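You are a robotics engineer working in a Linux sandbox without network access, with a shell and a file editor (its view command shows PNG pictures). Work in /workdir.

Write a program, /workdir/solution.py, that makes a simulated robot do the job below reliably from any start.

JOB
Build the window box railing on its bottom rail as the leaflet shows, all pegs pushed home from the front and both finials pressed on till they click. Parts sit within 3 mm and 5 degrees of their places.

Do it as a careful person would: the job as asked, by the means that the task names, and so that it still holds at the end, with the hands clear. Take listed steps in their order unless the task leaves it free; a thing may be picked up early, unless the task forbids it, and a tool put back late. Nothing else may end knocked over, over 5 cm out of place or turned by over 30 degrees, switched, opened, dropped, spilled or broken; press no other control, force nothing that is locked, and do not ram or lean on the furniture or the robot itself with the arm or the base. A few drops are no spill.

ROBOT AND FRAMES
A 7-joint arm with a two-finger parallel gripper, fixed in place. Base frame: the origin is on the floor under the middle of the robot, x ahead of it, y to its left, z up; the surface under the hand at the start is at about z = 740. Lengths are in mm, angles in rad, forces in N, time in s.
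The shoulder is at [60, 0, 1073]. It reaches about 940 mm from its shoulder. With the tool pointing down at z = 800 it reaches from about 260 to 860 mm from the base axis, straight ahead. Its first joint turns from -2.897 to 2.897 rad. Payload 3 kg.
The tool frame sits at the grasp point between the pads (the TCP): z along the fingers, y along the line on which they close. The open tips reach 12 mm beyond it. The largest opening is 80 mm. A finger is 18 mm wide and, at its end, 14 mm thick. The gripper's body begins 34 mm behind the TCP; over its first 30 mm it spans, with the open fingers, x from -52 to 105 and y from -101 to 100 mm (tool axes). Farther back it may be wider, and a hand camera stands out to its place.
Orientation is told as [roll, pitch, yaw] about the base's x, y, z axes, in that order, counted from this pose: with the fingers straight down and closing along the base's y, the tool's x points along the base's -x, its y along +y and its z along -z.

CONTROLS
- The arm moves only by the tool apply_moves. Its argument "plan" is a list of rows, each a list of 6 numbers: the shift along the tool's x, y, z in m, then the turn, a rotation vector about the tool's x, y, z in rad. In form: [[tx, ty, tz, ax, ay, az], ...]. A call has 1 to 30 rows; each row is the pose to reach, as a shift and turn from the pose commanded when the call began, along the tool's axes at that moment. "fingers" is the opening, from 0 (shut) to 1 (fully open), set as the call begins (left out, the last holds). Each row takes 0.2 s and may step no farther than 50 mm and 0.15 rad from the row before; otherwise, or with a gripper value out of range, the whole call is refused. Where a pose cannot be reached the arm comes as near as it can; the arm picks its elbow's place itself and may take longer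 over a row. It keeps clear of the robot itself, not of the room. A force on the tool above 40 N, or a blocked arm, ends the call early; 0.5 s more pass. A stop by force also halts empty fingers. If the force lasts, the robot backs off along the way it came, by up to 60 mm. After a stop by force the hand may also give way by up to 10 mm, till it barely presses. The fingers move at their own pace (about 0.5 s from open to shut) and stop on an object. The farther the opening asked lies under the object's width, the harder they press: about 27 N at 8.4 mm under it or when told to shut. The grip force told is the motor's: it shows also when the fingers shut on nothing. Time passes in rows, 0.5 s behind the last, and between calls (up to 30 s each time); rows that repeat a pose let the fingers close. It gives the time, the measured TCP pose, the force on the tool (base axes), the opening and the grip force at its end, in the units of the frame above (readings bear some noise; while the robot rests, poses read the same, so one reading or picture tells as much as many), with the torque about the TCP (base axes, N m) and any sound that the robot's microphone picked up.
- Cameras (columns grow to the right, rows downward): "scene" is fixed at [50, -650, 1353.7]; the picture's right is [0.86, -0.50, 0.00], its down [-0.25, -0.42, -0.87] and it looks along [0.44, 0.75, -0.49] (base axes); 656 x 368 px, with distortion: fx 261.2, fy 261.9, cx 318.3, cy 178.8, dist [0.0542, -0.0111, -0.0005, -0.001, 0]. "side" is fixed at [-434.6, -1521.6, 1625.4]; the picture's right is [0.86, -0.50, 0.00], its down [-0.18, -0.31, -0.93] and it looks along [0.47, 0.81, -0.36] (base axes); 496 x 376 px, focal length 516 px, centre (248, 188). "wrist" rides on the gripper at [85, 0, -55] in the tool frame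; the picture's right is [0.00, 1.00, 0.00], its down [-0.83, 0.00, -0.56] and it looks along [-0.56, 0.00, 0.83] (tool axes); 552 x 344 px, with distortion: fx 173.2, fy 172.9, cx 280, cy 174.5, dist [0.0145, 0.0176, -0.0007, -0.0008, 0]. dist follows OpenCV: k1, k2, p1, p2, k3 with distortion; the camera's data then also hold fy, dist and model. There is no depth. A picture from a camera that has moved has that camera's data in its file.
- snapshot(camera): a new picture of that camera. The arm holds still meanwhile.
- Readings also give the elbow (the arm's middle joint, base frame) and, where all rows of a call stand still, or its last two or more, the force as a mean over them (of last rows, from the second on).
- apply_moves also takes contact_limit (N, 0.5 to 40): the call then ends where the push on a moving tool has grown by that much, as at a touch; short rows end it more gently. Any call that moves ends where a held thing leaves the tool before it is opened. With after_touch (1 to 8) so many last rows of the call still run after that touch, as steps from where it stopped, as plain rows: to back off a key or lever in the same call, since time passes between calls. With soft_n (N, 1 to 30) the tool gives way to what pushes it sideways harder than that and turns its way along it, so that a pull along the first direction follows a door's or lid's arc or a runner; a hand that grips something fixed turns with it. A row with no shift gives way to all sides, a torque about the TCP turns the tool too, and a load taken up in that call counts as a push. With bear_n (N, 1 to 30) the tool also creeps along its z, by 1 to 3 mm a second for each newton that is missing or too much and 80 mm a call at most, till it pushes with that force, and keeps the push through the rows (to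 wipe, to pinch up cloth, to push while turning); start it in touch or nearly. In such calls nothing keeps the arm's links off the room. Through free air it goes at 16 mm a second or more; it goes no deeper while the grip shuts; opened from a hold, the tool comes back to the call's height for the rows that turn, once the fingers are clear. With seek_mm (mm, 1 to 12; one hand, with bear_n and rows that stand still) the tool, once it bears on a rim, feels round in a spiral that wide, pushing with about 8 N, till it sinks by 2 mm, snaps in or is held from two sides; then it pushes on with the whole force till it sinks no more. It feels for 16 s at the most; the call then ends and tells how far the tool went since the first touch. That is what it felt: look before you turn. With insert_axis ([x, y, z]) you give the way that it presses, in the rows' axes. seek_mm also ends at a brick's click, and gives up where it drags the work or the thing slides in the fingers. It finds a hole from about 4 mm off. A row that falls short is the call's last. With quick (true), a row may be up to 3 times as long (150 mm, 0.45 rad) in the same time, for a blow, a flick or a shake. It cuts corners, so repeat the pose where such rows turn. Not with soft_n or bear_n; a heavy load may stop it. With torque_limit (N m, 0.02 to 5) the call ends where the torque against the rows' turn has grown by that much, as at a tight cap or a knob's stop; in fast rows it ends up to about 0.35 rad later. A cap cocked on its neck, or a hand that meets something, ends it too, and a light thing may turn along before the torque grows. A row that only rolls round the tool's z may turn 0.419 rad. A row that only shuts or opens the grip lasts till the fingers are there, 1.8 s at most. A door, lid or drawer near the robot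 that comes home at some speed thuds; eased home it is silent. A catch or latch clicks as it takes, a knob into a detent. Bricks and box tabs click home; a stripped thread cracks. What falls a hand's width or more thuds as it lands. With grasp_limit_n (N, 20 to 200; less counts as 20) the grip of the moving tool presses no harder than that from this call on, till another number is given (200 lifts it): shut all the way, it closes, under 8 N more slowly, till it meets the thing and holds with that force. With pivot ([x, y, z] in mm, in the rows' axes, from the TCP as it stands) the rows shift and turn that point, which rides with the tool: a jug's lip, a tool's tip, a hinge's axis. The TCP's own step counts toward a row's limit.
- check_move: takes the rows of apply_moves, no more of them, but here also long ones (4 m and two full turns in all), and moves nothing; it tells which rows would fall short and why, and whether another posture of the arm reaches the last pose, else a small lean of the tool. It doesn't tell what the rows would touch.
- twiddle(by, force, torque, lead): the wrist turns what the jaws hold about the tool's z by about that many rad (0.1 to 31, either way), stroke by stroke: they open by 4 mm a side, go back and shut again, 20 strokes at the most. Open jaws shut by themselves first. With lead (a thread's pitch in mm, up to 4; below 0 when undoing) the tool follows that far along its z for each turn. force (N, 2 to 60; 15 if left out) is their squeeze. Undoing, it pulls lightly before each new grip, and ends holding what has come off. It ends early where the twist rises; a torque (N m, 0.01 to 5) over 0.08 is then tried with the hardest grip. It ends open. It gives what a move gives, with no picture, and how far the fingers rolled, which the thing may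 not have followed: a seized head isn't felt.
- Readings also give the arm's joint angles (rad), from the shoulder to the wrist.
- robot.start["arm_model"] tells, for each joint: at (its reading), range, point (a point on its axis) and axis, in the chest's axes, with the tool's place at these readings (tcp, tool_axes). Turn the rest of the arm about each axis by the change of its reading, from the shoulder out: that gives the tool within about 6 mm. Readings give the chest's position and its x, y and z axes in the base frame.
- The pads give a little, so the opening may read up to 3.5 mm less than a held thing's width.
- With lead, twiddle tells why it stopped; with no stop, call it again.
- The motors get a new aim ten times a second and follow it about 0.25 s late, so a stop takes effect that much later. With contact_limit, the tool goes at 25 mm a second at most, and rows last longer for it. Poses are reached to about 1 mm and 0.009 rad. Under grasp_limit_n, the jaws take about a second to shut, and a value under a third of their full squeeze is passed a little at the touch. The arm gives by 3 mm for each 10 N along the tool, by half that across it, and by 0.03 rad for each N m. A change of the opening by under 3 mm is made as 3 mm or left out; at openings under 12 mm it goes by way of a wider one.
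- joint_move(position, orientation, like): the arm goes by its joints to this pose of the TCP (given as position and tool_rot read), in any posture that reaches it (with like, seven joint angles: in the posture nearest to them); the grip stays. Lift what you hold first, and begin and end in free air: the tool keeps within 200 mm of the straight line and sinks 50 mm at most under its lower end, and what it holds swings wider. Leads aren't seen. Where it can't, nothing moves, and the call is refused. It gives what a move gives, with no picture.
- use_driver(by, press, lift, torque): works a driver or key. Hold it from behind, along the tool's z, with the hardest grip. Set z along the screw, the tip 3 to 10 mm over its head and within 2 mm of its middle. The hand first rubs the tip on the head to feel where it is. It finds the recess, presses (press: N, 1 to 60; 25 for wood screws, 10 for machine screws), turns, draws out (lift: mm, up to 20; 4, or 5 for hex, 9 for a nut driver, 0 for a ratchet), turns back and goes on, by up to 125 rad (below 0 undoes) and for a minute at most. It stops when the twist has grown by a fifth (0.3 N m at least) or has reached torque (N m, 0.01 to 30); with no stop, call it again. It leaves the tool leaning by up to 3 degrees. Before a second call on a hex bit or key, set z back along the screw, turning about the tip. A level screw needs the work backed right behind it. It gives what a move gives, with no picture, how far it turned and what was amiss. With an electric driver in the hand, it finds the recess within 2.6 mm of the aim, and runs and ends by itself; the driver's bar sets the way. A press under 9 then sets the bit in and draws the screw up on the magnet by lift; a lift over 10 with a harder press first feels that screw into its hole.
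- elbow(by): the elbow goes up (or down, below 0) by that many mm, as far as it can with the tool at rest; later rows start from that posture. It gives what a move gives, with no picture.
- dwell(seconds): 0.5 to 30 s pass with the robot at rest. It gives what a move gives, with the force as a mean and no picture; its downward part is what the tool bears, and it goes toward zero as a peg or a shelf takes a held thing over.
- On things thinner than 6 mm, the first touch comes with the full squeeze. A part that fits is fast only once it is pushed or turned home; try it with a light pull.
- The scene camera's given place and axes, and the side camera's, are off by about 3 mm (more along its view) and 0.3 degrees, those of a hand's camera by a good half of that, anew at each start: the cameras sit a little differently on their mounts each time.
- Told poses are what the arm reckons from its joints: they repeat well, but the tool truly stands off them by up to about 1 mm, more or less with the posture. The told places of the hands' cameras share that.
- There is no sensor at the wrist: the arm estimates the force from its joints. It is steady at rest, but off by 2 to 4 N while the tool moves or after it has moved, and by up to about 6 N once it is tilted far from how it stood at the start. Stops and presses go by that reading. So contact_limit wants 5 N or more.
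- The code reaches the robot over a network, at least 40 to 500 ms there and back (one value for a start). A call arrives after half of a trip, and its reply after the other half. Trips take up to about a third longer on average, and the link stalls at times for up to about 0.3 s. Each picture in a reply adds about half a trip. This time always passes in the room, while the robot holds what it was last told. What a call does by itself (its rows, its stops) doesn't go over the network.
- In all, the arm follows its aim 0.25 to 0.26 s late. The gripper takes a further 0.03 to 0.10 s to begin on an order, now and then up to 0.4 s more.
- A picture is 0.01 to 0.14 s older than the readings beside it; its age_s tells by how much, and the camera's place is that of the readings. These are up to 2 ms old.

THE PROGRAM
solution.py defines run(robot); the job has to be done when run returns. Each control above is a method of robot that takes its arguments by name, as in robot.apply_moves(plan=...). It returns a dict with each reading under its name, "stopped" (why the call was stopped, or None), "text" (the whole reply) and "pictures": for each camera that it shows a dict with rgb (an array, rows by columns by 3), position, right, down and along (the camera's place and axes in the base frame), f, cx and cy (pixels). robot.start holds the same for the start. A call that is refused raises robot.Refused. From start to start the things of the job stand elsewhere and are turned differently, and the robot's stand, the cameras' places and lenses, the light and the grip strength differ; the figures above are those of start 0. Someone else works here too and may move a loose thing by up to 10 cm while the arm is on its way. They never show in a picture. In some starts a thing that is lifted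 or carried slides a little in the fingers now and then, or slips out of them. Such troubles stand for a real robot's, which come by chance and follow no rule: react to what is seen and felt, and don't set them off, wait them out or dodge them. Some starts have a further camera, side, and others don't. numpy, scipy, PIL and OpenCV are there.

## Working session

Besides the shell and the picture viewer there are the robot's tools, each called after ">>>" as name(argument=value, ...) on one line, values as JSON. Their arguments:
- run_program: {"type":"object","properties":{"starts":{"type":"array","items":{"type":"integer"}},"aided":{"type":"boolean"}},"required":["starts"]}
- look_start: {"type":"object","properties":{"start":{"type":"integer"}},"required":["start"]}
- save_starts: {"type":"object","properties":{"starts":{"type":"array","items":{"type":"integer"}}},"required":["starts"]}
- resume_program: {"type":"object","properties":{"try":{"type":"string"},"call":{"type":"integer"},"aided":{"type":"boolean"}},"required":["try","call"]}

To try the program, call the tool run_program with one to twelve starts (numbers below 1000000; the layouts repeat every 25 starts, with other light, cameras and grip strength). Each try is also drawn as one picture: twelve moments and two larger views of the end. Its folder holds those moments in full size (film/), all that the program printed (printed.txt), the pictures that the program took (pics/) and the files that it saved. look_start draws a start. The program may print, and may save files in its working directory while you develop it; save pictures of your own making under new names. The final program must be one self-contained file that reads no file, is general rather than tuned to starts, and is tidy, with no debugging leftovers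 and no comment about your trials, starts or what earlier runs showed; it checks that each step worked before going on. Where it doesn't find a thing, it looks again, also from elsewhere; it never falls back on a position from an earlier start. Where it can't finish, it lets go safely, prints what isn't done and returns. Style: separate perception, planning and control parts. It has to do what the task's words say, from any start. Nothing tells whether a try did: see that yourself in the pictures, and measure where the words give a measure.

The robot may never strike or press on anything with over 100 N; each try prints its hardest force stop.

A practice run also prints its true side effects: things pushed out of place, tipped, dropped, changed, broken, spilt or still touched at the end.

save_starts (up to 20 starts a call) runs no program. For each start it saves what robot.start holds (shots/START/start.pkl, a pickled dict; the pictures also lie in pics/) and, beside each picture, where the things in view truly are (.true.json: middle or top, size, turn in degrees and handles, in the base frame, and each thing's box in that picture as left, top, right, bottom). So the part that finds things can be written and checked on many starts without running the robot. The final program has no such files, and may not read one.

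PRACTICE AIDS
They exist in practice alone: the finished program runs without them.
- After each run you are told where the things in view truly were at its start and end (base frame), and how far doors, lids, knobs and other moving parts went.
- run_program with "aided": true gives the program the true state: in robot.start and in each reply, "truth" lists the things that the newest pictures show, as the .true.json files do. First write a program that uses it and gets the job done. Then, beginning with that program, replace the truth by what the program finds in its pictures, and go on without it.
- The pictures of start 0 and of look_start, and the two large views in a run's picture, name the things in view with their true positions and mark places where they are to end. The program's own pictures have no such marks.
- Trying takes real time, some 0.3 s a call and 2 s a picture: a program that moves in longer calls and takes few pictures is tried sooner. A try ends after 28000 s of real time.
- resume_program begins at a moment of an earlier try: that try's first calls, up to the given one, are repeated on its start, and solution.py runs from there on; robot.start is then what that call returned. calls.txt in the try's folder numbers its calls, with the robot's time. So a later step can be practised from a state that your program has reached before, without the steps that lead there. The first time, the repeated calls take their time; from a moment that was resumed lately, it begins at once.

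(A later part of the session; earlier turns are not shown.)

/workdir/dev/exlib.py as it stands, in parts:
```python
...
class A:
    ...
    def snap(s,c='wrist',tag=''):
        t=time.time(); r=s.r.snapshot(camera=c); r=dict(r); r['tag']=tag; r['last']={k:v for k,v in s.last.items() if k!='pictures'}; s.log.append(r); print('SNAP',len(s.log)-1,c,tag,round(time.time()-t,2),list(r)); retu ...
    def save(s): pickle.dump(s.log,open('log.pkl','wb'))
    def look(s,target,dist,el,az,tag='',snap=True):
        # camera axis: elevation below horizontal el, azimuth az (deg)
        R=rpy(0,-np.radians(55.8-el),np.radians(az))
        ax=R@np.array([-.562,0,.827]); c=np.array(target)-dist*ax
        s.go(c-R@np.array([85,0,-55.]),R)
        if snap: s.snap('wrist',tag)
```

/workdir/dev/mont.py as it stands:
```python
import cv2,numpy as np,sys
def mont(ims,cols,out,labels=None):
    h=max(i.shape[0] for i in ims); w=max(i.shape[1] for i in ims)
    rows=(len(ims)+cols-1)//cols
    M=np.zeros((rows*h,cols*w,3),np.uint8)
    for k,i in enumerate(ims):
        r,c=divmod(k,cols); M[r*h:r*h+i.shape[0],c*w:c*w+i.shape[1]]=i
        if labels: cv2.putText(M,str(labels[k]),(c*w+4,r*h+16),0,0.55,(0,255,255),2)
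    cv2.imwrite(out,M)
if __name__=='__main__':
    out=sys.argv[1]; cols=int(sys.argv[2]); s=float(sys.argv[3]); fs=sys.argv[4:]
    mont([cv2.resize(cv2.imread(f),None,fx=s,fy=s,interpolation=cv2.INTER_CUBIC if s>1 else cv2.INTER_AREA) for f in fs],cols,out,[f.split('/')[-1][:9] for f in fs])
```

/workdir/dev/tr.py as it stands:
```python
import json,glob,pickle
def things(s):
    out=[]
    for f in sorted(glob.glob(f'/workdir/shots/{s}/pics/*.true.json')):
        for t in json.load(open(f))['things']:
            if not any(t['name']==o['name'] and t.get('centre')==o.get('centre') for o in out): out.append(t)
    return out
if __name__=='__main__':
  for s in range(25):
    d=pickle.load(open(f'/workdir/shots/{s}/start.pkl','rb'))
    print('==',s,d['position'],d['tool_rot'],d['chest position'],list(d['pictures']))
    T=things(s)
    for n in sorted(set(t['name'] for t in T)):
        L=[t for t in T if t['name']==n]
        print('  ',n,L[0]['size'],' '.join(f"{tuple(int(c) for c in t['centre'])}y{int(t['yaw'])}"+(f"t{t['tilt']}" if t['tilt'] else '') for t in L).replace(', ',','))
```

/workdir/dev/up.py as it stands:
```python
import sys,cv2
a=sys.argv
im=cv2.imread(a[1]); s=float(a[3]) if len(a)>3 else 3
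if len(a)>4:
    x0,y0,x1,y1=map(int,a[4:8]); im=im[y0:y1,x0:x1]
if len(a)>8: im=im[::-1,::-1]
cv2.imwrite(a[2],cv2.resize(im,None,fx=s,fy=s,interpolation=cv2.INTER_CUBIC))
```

View /workdir/v/a.png

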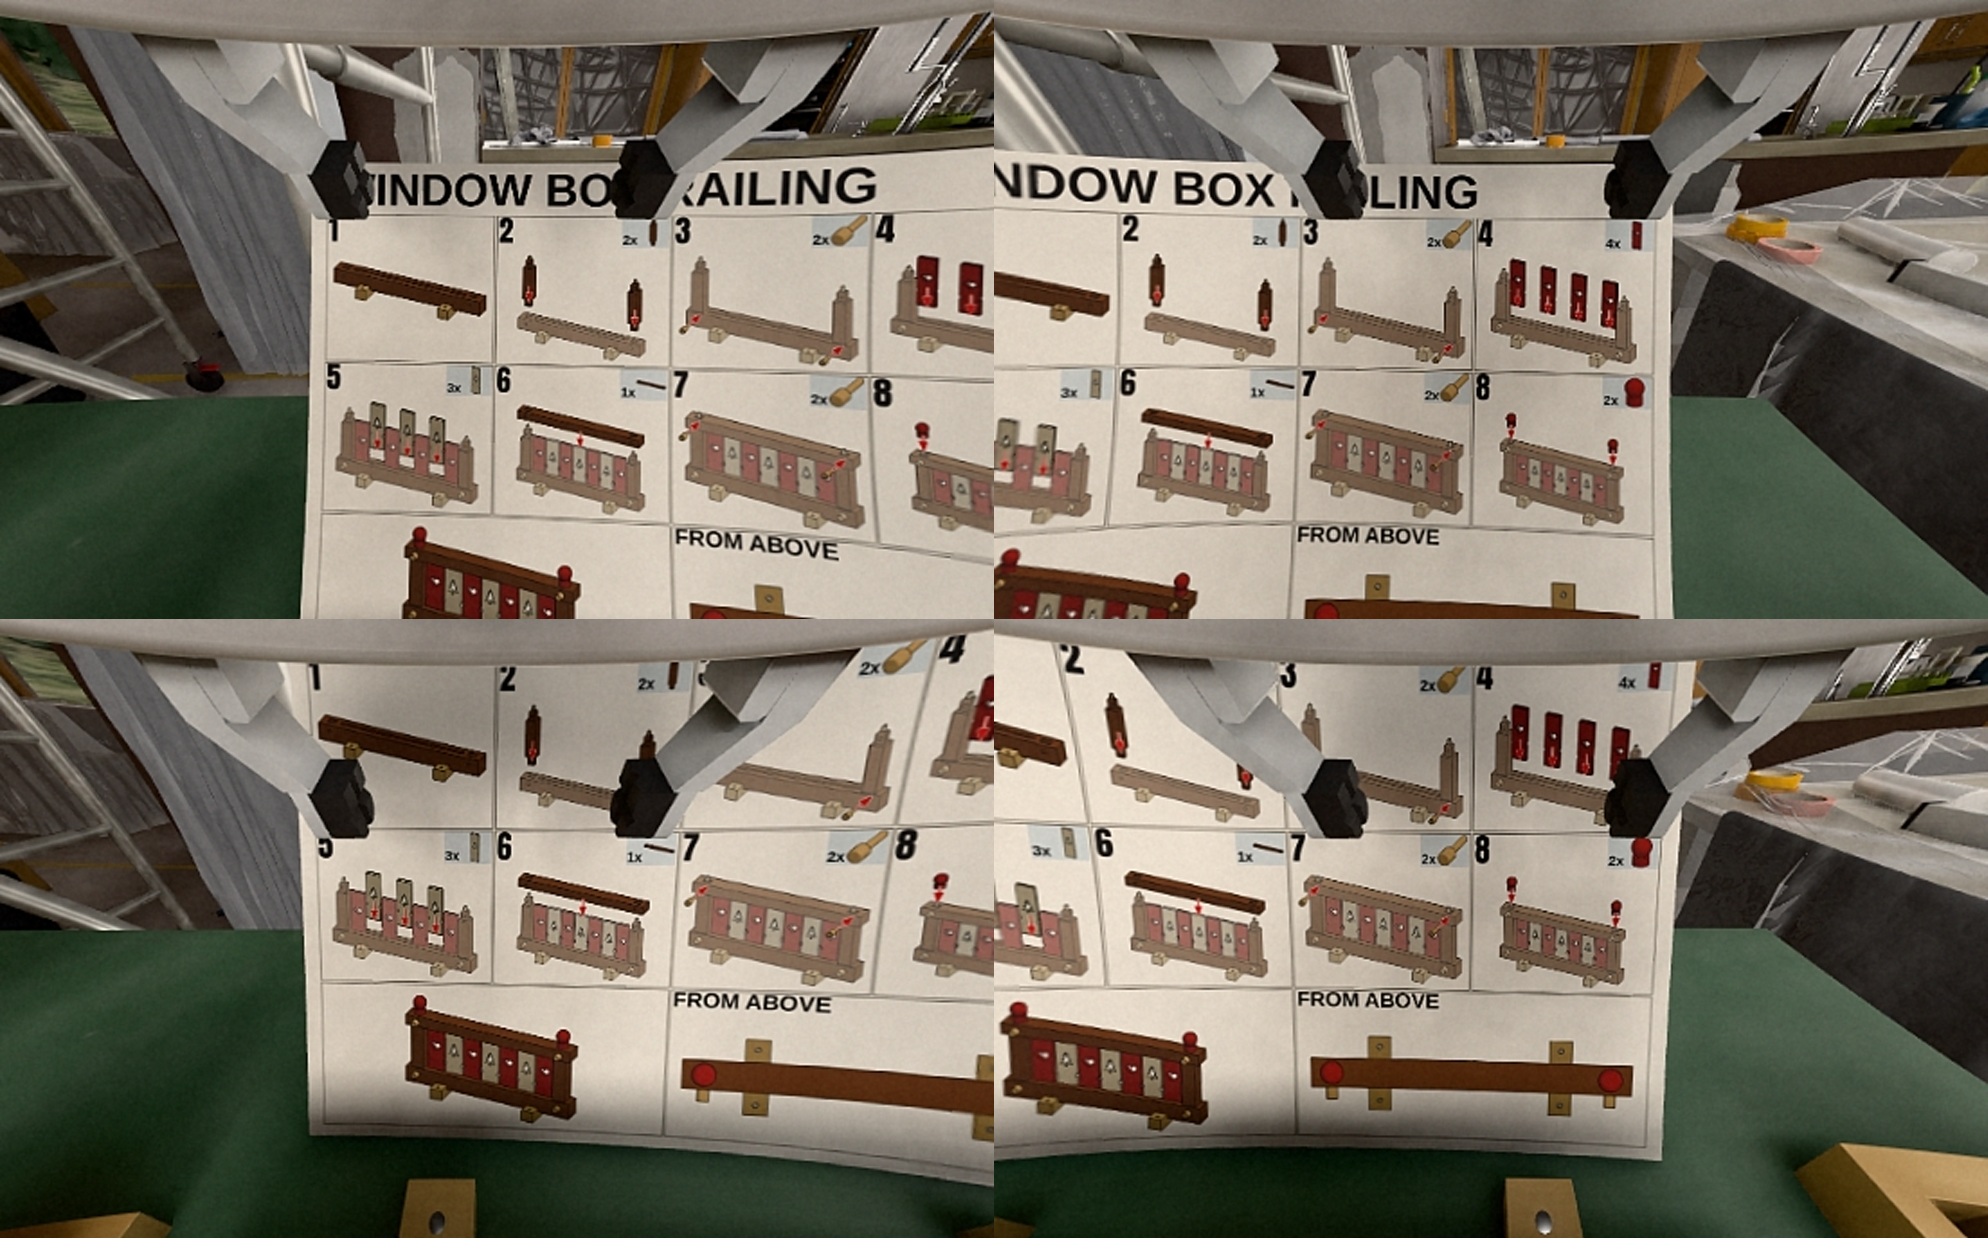

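View /workdir/v/b.png

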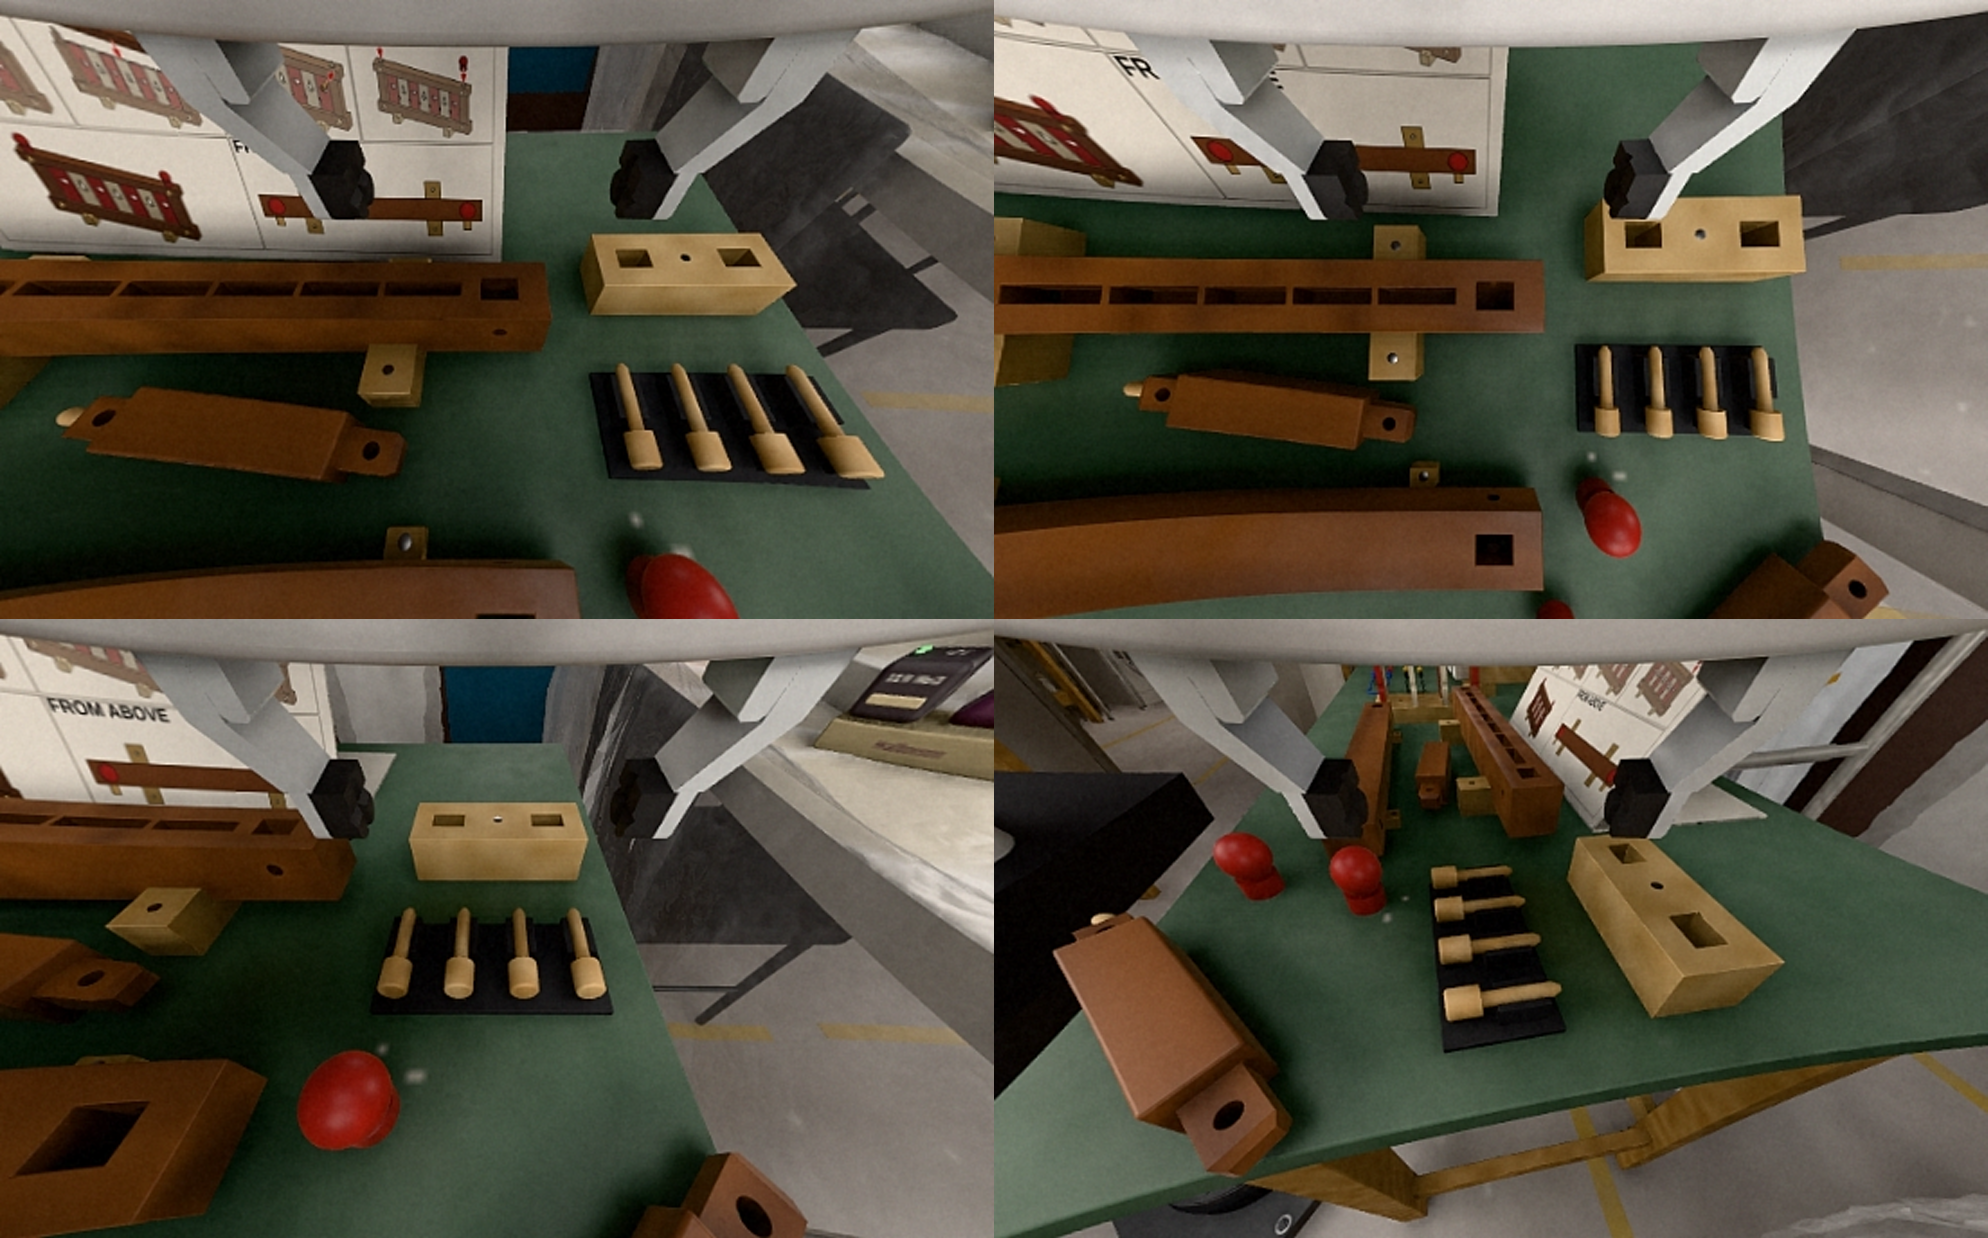

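View /workdir/v/c.png

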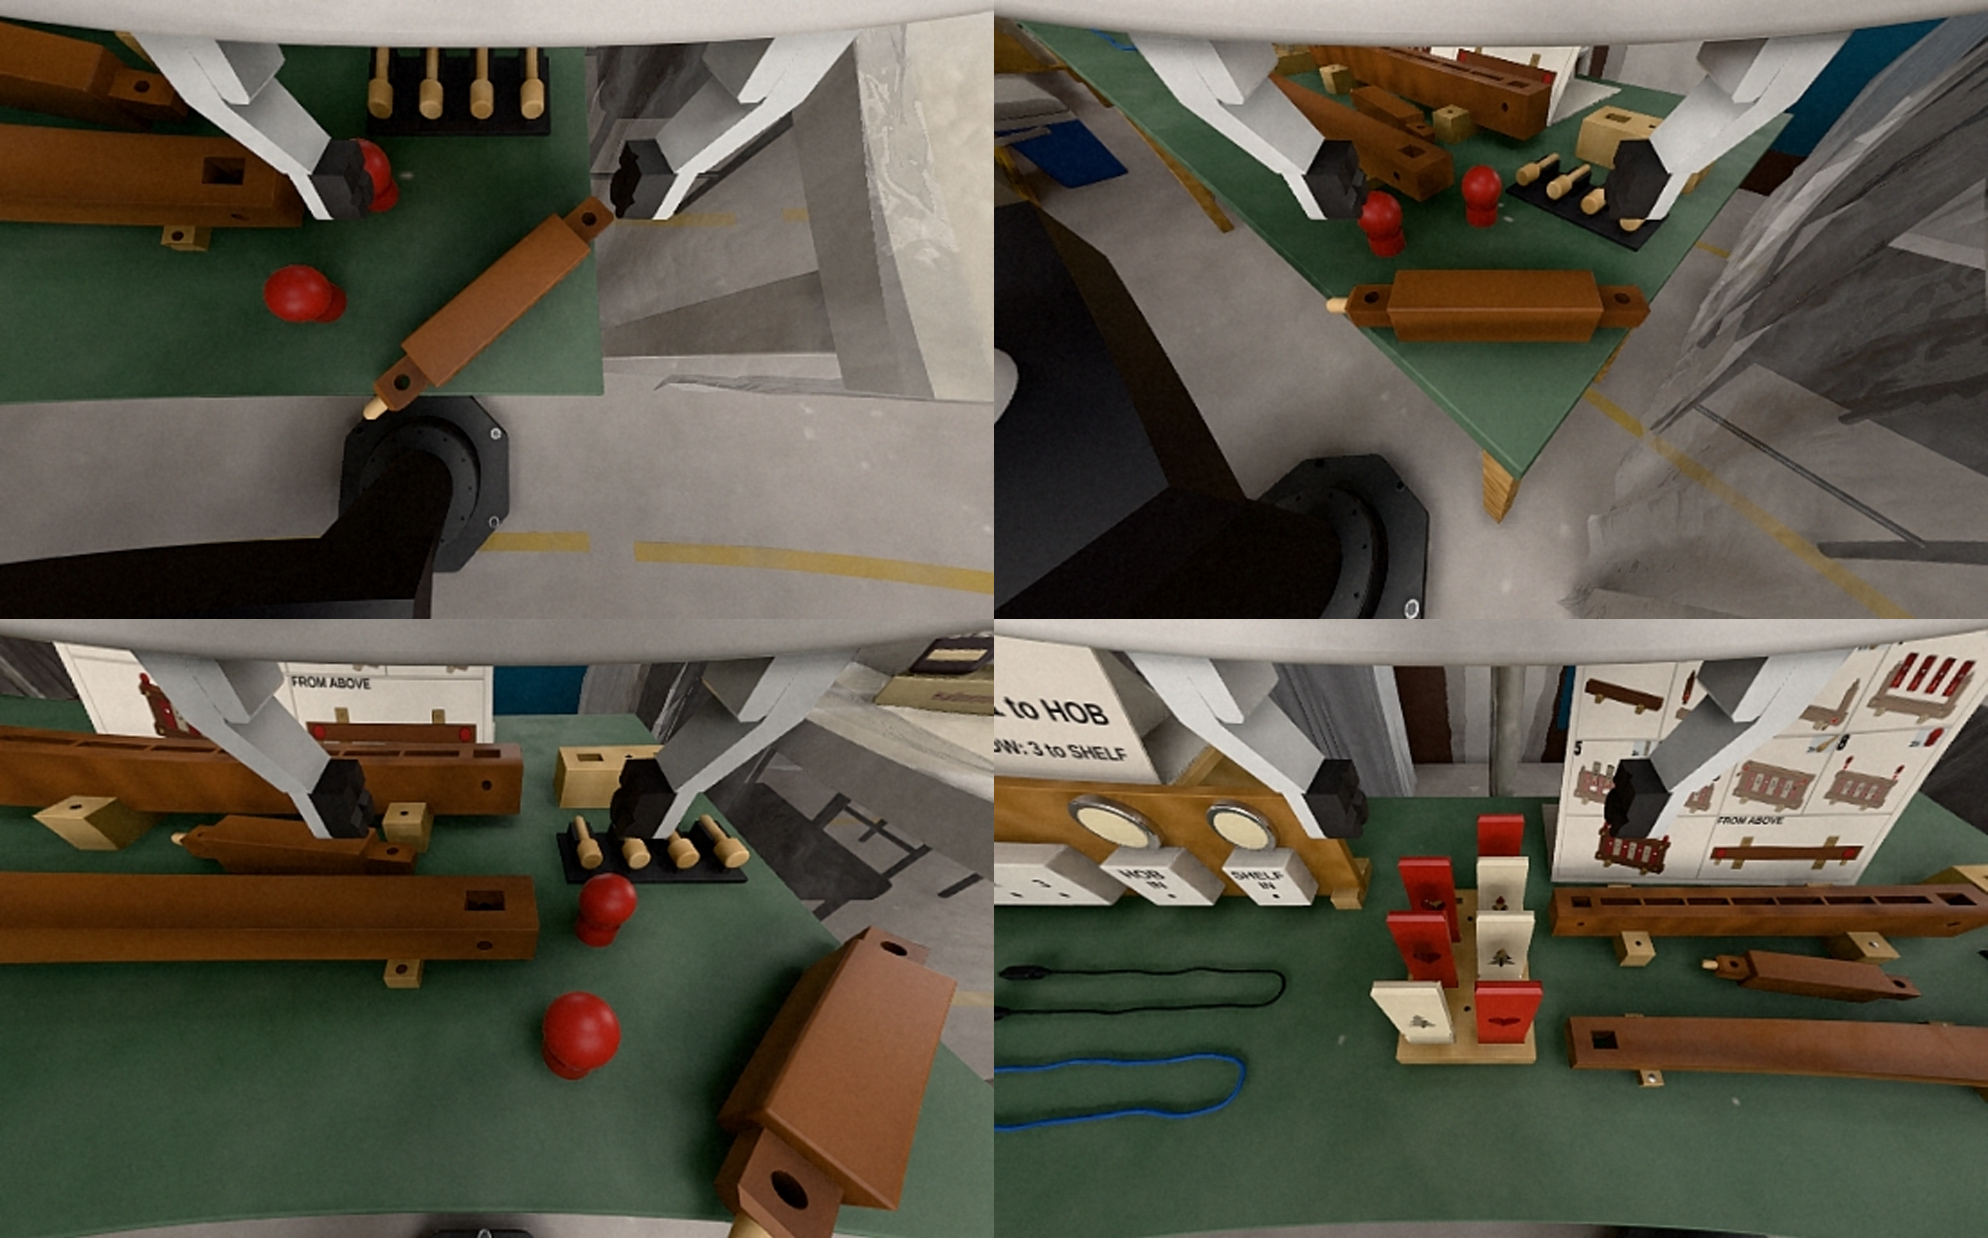

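```bash
cd /workdir
cat > dev/tri.py <<'E'
import json,numpy as np,cv2
def cam(run,n,c='wrist'):
    return json.load(open(f'/workdir/runs/{run}/pics/{n:03d}_{c}.json'))
def ray(c,u,v):
    K=np.array([[c['f'],0,c['cx']],[0,c.get('fy',c['f']),c['cy']],[0,0,1]])
    x,y=cv2.undistortPointsIter(np.array([[[u,v]]],float),K,np.array(c.get('dist',[0]*5),float),None,None,(3,100,1e-9))[0,0]
    d=np.array(c['right'])*x+np.array(c['down'])*y+np.array(c['along']); return np.array(c['position']),d/np.linalg.norm(d)
def tri(rays):
    A=sum(np.eye(3)-np.outer(d,d) for o,d in rays); b=sum((np.eye(3)-np.outer(d,d))@o for o,d in rays)
    p=np.linalg.solve(A,b); return np.round(p,1),round(max(np.linalg.norm(np.cross(p-o,d)) for o,d in rays),1)
def atz(r,z): o,d=r; return np.round(o+d*(z-o[2])/d[2],1)
E
python3 - <<'E'
import sys; sys.path.insert(0,'dev')
from tri import *
def r(n,x,y): return ray(cam('003_start6',n),552-(x%994)/1.8,344-(y%619)/1.8)
def T(name,*a): print(name,*tri([r(*x) for x in a]))
def Z(name,z,*a): print(name,*[atz(r(*x),z) for x in a])
T('rail top back right',(22,545,263),(24,1541,261))
T('rail top front right',(22,552,319),(24,1544,332),(29,357,862),(42,523,757))
T('rail bot front right',(22,544,350),(29,343,899),(42,521,812))
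T('mort',(24,1477,282),(22,481,279));T('mort',(24,1514,310),(22,518,300))
T('peg hole',(22,499,332),(29,275,870),(42,486,785))
T('slot',(24,1379,288),(22,388,282));T('slot',(24,1456,305),(22,461,295));T('slot2',(24,1371,305),(22,376,295))
T('blk',(22,592,234),(29,419,802));T('blk',(22,797,286),(29,588,840),(24,1806,272))
Z('blk holes',780,(24,1624,222),(24,1663,248),(24,1740,221),(24,1782,247))
T('foot',(24,1369,379),(22,358,392),(29,107,926));T('foot',(24,1416,379),(22,414,392),(29,169,926)); Z('foot back',764,(24,1375,226),(24,1419,226))
Z('tray',744,(24,1576,345),(24,1578,432),(29,371,1012),(29,613,1011),(29,596,917))
T('peg tip',(24,1605,346),(22,620,364),(29,411,908));T('peg head end',(29,392,991),(22,647,467),(42,592,859))
Z('peg shoulder',760,(32,1471,950),(32,1540,941),(32,1440,950))
Z('batten',752,(24,1411,463),(24,1438,463),(42,384,980),(42,418,980),(49,1641,1085),(49,1661,1085))
Z('foot L',764,(49,1623,955),(49,1651,955))
Z('top hole',782,(24,1476,534),(24,1513,565),(42,466,890),(42,504,911))
T('top peg hole',(42,485,945),(34,240,215))
Z('leaf bottom',740,(24,1497,216),(13,309,1135),(18,1662,1160),(29,395,754))
T('leaf top',(6,1660,170),(18,1690,640))
Z('table',740,(34,603,394),(39,1521,476),(29,561,744),(22,660,131),(49,1500,797))
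Z('rack',770,(49,1396,1058),(49,1536,1058),(49,1460,890)); Z('rack',764,(49,1396,1058),(49,1536,1058),(49,1460,890))
Z('hob',740,(49,1362,908),(49,1335,908),(49,1310,905),(49,1285,985),(49,1245,1075))
Z('post body',774,(39,1394,270),(39,1592,271),(39,1386,311),(39,1602,311))
Z('post holes',768,(39,1372,297),(39,1622,298));Z('post ends',757,(39,1326,305),(39,1650,306))
E
```

```text
rail top back right [587.2 -45.8 800.5] 0.8
rail top front right [548.9 -52.1 793.9] 15.6
rail bot front right [544.7 -48.2 758.7] 0.6
mort [574.1  -5.2 800.1] 0.6
mort [556.9 -27.7 801.4] 0.5
peg hole [544.2 -16.2 784.5] 0.3
slot [570.   53.1 802.2] 0.1
slot [559.7   6.9 802.6] 0.2
slot2 [559.6  57.9 802.7] 0.4
blk [635.5 -91.6 780.6] 0.1
blk [ 583.8 -221.2  780.1] 0.6
blk holes [ 619.2 -106.1  780. ] [ 601.  -131.7  780. ] [ 619.3 -183.3  780. ] [ 601.1 -208.7  780. ]
foot [511.6  69.2 768.7] 0.4
foot [511.3  36.2 769.2] 0.6
foot back [621.7  70.3 764. ] [621.9  37.9 764. ]
tray [533.8 -82.  744. ] [468.3 -81.6 744. ] [468.4 -82.5 744. ] [ 469.4 -220.6  744. ] [ 541.2 -226.8  744. ]
peg tip [533.8 -97.5 760.6] 0.7
peg head end [472.8 -97.2 761.3] 0.7
peg shoulder [ 491.6 -171.   760. ] [ 533.8 -171.2  760. ] [ 473.7 -167.8  760. ]
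batten [449.   42.5 752. ] [448.9  23.  752. ] [374.  42. 752.] [374.   22.2 752. ] [375.1 345.8 752. ] [375.4 326.4 752. ]
foot L [513.2 331.9 764. ] [513.2 298.5 764. ]
top hole [419.4  -5.3 782. ] [402.2 -28.  782. ] [418.2  -5.4 782. ] [401.  -27.7 782. ]
top peg hole [389.6 -16.8 765.8] 0.5
leaf bottom [638.8 -20.9 740. ] [651.8 401.9 740. ] [638.5 -23.1 740. ] [833.2 -24.3 740. ]
leaf top [869.6 -63.7 992. ] 2.8
table [ 276.6 -249.8  740. ] [ 274.6 -251.2  740. ] [ 868.3 -249.6  740. ] [ 870.5 -233.3  740. ] [868.5 468.2 740. ]
rack [396.  586.4 770. ] [395.6 449.1 770. ] [611.2 532.4 770. ]
rack [397.1 588.  764. ] [396.8 448.2 764. ] [616.3 533.  764. ]
hob [603.2 674.5 740. ] [603.3 713.  740. ] [608.7 750.  740. ] [486.  741.8 740. ] [388. 746. 740.]
post body [ 305.8 -123.3  774. ] [ 387.9 -216.3  774. ] [ 282.2 -146.6  774. ] [ 362.9 -236.5  774. ]
post holes [ 285.2 -126.3  768. ] [ 385.6 -239.5  768. ]
post ends [265.5 -99.9 757. ] [ 402.5 -254.   757. ]
```

```bash
cd /workdir; mkdir -p src; cat > src/a_geometry.py <<'E'
"""Build the window box railing on its bottom rail, in the order of the leaflet.

The file has five parts: geometry (poses and solids), models (the kit, the bench and the
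hand), perception, planning and control. Lengths are in mm, angles in rad, and a pose is a
4 x 4 matrix.
"""
import itertools
from dataclasses import dataclass, field

import cv2
import numpy as np
from scipy import ndimage
from scipy.spatial.transform import Rotation

# ======================================================================================
# GEOMETRY
# ======================================================================================

X, Y, Z = np.eye(3)
DEG = np.pi / 180


def unit(v):
    v = np.asarray(v, float)
    return v / np.maximum(np.linalg.norm(v, axis=-1, keepdims=True), 1e-12)


def cross(a, b):
    return np.stack([a[..., 1] * b[..., 2] - a[..., 2] * b[..., 1],
                     a[..., 2] * b[..., 0] - a[..., 0] * b[..., 2],
                     a[..., 0] * b[..., 1] - a[..., 1] * b[..., 0]], -1)


def pose(rotation=np.eye(3), position=(0, 0, 0)):
    """A pose, or a stack of poses, from rotation matrices and positions."""
    rotation, position = np.asarray(rotation, float), np.asarray(position, float)
    result = np.zeros(np.broadcast_shapes(rotation.shape[:-2], position.shape[:-1]) + (4, 4))
    result[..., :3, :3], result[..., :3, 3], result[..., 3, 3] = rotation, position, 1
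    return result


def shift(x=0.0, y=0.0, z=0.0):
    result = np.eye(4)
    result[:3, 3] = x, y, z
    return result


def turn(rotation_vector):
    return pose(Rotation.from_rotvec(rotation_vector).as_matrix())


def inverse(frame):
    back = np.swapaxes(frame[..., :3, :3], -1, -2)
    return pose(back, -(back @ frame[..., :3, 3:])[..., 0])


def place(frame, points):
    """Points given in a frame, told in that frame's parent."""
    return np.asarray(points, float) @ frame[:3, :3].T + frame[:3, 3]


def from_twist(twist):
    """The pose that six numbers stand for: a shift and a rotation vector."""
    twist = np.asarray(twist, float)
    return pose(Rotation.from_rotvec(twist[..., 3:]).as_matrix(), twist[..., :3])


def to_twist(frame):
    return np.concatenate([frame[..., :3, 3],
                           Rotation.from_matrix(frame[..., :3, :3]).as_rotvec()], -1)


def apart(a, b):
    """Distance and angle between two poses."""
    twist = to_twist(inverse(a) @ b)
    return np.linalg.norm(twist[..., :3], axis=-1), np.linalg.norm(twist[..., 3:], axis=-1)


def between(a, b, share):
    """The poses that lie the given shares of the straight way from a to b."""
    return a @ from_twist(np.multiply.outer(share, to_twist(inverse(a) @ b)))


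def moved(frame, offset):
    """The pose shifted along its parent's axes."""
    return shift(*offset) @ frame


def rectangle(half_x, half_y, z=0.0):
    return np.array([[half_x, -half_y, z], [half_x, half_y, z],
                     [-half_x, half_y, z], [-half_x, -half_y, z]], float)


def circle(radius, z=0.0, corners=16):
    angle = (np.arange(corners) + 0.5) * 2 * np.pi / corners
    radius = radius * np.pi / (corners * np.sin(np.pi / corners))
    return np.c_[radius * np.cos(angle), radius * np.sin(angle), np.full(corners, z)]


OUTLINE, CREASE, RIM = range(3)


def sample_edges(edges):
    """Points along (start, end, ...) edges, with their directions and further data."""
    rows = []
    for start, end, *data in edges:
        length = np.linalg.norm(end - start)
        count = int(np.clip(length / 3.1, 1, 6 + length / 9.1))
        rows += [(start + (end - start) * (i + 1) / (count + 1), unit(end - start), *data)
                 for i in range(count)]
    return [np.array(column) for column in zip(*rows)]


class Loft:
    """A convex solid that joins a stack of rings."""

    def __init__(self, rings, material, at=np.eye(4)):
        rings = np.array([place(at, ring) for ring in rings])
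        levels, corners = rings.shape[:2]
        following = np.roll(rings, -1, 1)
        sides = unit(cross(following[:-1] - rings[:-1], rings[1:] - rings[:-1]))
        axis = at[:3, 2]
        self.material = material
        self.vertices = rings.reshape(-1, 3)
        self.normals = np.vstack([sides.reshape(-1, 3), -axis, axis])
        anchors = np.vstack([rings[:-1].reshape(-1, 3), rings[0, 0], rings[-1, 0]])
        self.offsets = (self.normals * anchors).sum(1)
        edges = []
        for level, k in itertools.product(range(levels), range(corners)):
            below = sides[level - 1, k] if level else -axis
            above = sides[level, k] if level < levels - 1 else axis
            edges.append((rings[level, k], following[level, k], below, above))
            if level < levels - 1:
                edges.append((rings[level, k], rings[level + 1, k], sides[level, k - 1], above))
        self.points, self.tangents, self.left, self.right = sample_edges(edges)
        self.sharp = (self.left * self.right).sum(1) < 0.5

    def distance(self, points):
        return (points @ self.normals.T - self.offsets).max(1)

    def hit(self, eye, rays):
        """How far along each ray the solid is met; infinite where it is missed."""
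        slope = self.normals @ rays.T
        slope[slope == 0] = 1e-12
        reach = (self.offsets - self.normals @ eye)[:, None] / slope
        enter = np.where(slope < 0, reach, 0).max(0)
        leave = np.where(slope > 0, reach, np.inf).min(0)
        return np.where(enter < leave, enter, np.inf)

    def edges(self, eye):
        """Edge samples: points, tangents, outward directions, kinds, and which face the eye."""
        sight = unit(eye - self.points)
        left, right = (sight * self.left).sum(1), (sight * self.right).sum(1)
        outline = (left > 0) != (right > 0)
        crease = self.sharp & (np.minimum(left, right) > 0.2)
        return (self.points, self.tangents, unit(self.left + self.right),
                np.where(outline, OUTLINE, CREASE), outline | crease)


class Ball:
    """A sphere, with the same methods as a Loft."""

    def __init__(self, radius, centre, material):
        self.radius, self.centre, self.material = radius, np.array(centre, float), material
        self.vertices = self.centre + radius * np.vstack([np.eye(3), -np.eye(3)])

    def distance(self, points):
        return np.linalg.norm(points - self.centre, axis=1) - self.radius

    def hit(self, eye, rays):
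        offset = self.centre - eye
        along, square = rays @ offset, (rays * rays).sum(1)
        root = along ** 2 - square * (offset @ offset - self.radius ** 2)
        return np.where((root > 0) & (along > 0), (along - np.sqrt(abs(root))) / square, np.inf)

    def edges(self, eye):
        sight = unit(eye - self.centre)
        sine = min(self.radius / np.linalg.norm(eye - self.centre), 1.0)
        side = unit(cross(sight, np.eye(3)[np.argmin(abs(sight))]))
        ring = unit(circle(1.0, corners=32)) @ np.array([side, cross(sight, side), sight])
        outward = sine * sight + np.sqrt(1 - sine ** 2) * ring
        return (self.centre + self.radius * outward, cross(sight, ring), outward,
                np.full(len(ring), OUTLINE), np.ones(len(ring), bool))


class Opening:
    """The rim of a hole in a flat face, which looks along the z of its pose."""

    def __init__(self, ring, material, at):
        ring = place(at, ring)
        self.material, self.normal = material, at[:3, 2]
        self.points, self.tangents = sample_edges(zip(ring, np.roll(ring, -1, 0)))

    def edges(self, eye):
        facing = unit(eye - self.points) @ self.normal > 0.3
        return (self.points, self.tangents, cross(self.normal, self.tangents),
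                np.full(len(facing), RIM), facing)


def brick(low, high, material):
    """A solid box between two corners."""
    half, middle = (np.array(high) - low) / 2, (np.array(high) + low) / 2
    return Loft([rectangle(*half[:2], -half[2]), rectangle(*half)], material, shift(*middle))


class Shape:
    """What a thing looks like: convex solids, and the openings in their faces."""

    def __init__(self, solids, openings=()):
        self.solids, self.openings = list(solids), list(openings)
        self.vertices = np.vstack([solid.vertices for solid in self.solids])
        self.bounds = brick(self.vertices.min(0), self.vertices.max(0), None)

    def hit(self, eye, rays):
        """How far along each ray the shape is met, and on which material."""
        depth, material = np.full(len(rays), np.inf), np.zeros(len(rays), int)
        near = np.flatnonzero(np.isfinite(self.bounds.hit(eye, rays)))
        for solid in self.solids if len(near) else ():
            reach = solid.hit(eye, rays[near])
            nearer = reach < depth[near]
            depth[near[nearer]], material[near[nearer]] = reach[nearer], solid.material
        return depth, material

    def edges(self, eye):
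        """Edge samples that face the eye: points, tangents, outward ways, kinds, materials."""
        rows = []
        for item in self.solids + self.openings:
            *data, shown = item.edges(eye)
            if item in self.solids:
                for other in self.solids:
                    if other is not item:
                        shown = shown & (other.distance(data[0]) > 0.3)
            rows.append([column[shown] for column in data] + [np.full(shown.sum(), item.material)])
        return [np.concatenate(column) for column in zip(*rows)]


E
cat dev/exlib.py > solution.py; cat >> solution.py <<'E'
def jig(robot):
    B=[t for t in robot.start['truth'] if 'board' in t['name']]
    assert len(B)==7
    yaw=np.radians(B[0]['yaw']+90); c=np.mean([t['centre'] for t in B],0)
    Rz=Rot.from_euler('z',yaw).as_matrix()
    o=c-Rz@np.array([(415*2+475*2+535*2+595)/7-565,(485*4+555*3)/7-185,84])
    return o,Rz,np.degrees(yaw)
def run(robot):
    print(time.time())
    a=A(robot); o,Rz,yaw=jig(robot)
    a.log.append(dict(robot.start,tag='start',jig=(o,yaw)))
    L=lambda t,d,el,az,tag='s':a.look(o+Rz@np.array(t,float),d,el,az+yaw,tag)
    L([-50,250,0],400,75,0)
    L([-80,60,0],390,65,80)
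    L([-60,0,0],360,78,0)
    L([-80,-200,0],390,62,-75)
    L([-130,-300,0],350,85,0)
    L([110,-320,0],380,65,0)
    L([-40,-260,0],380,68,75)
    a.snap('scene')
    a.save(); print(time.time())
E
```

```text
(no output)
```

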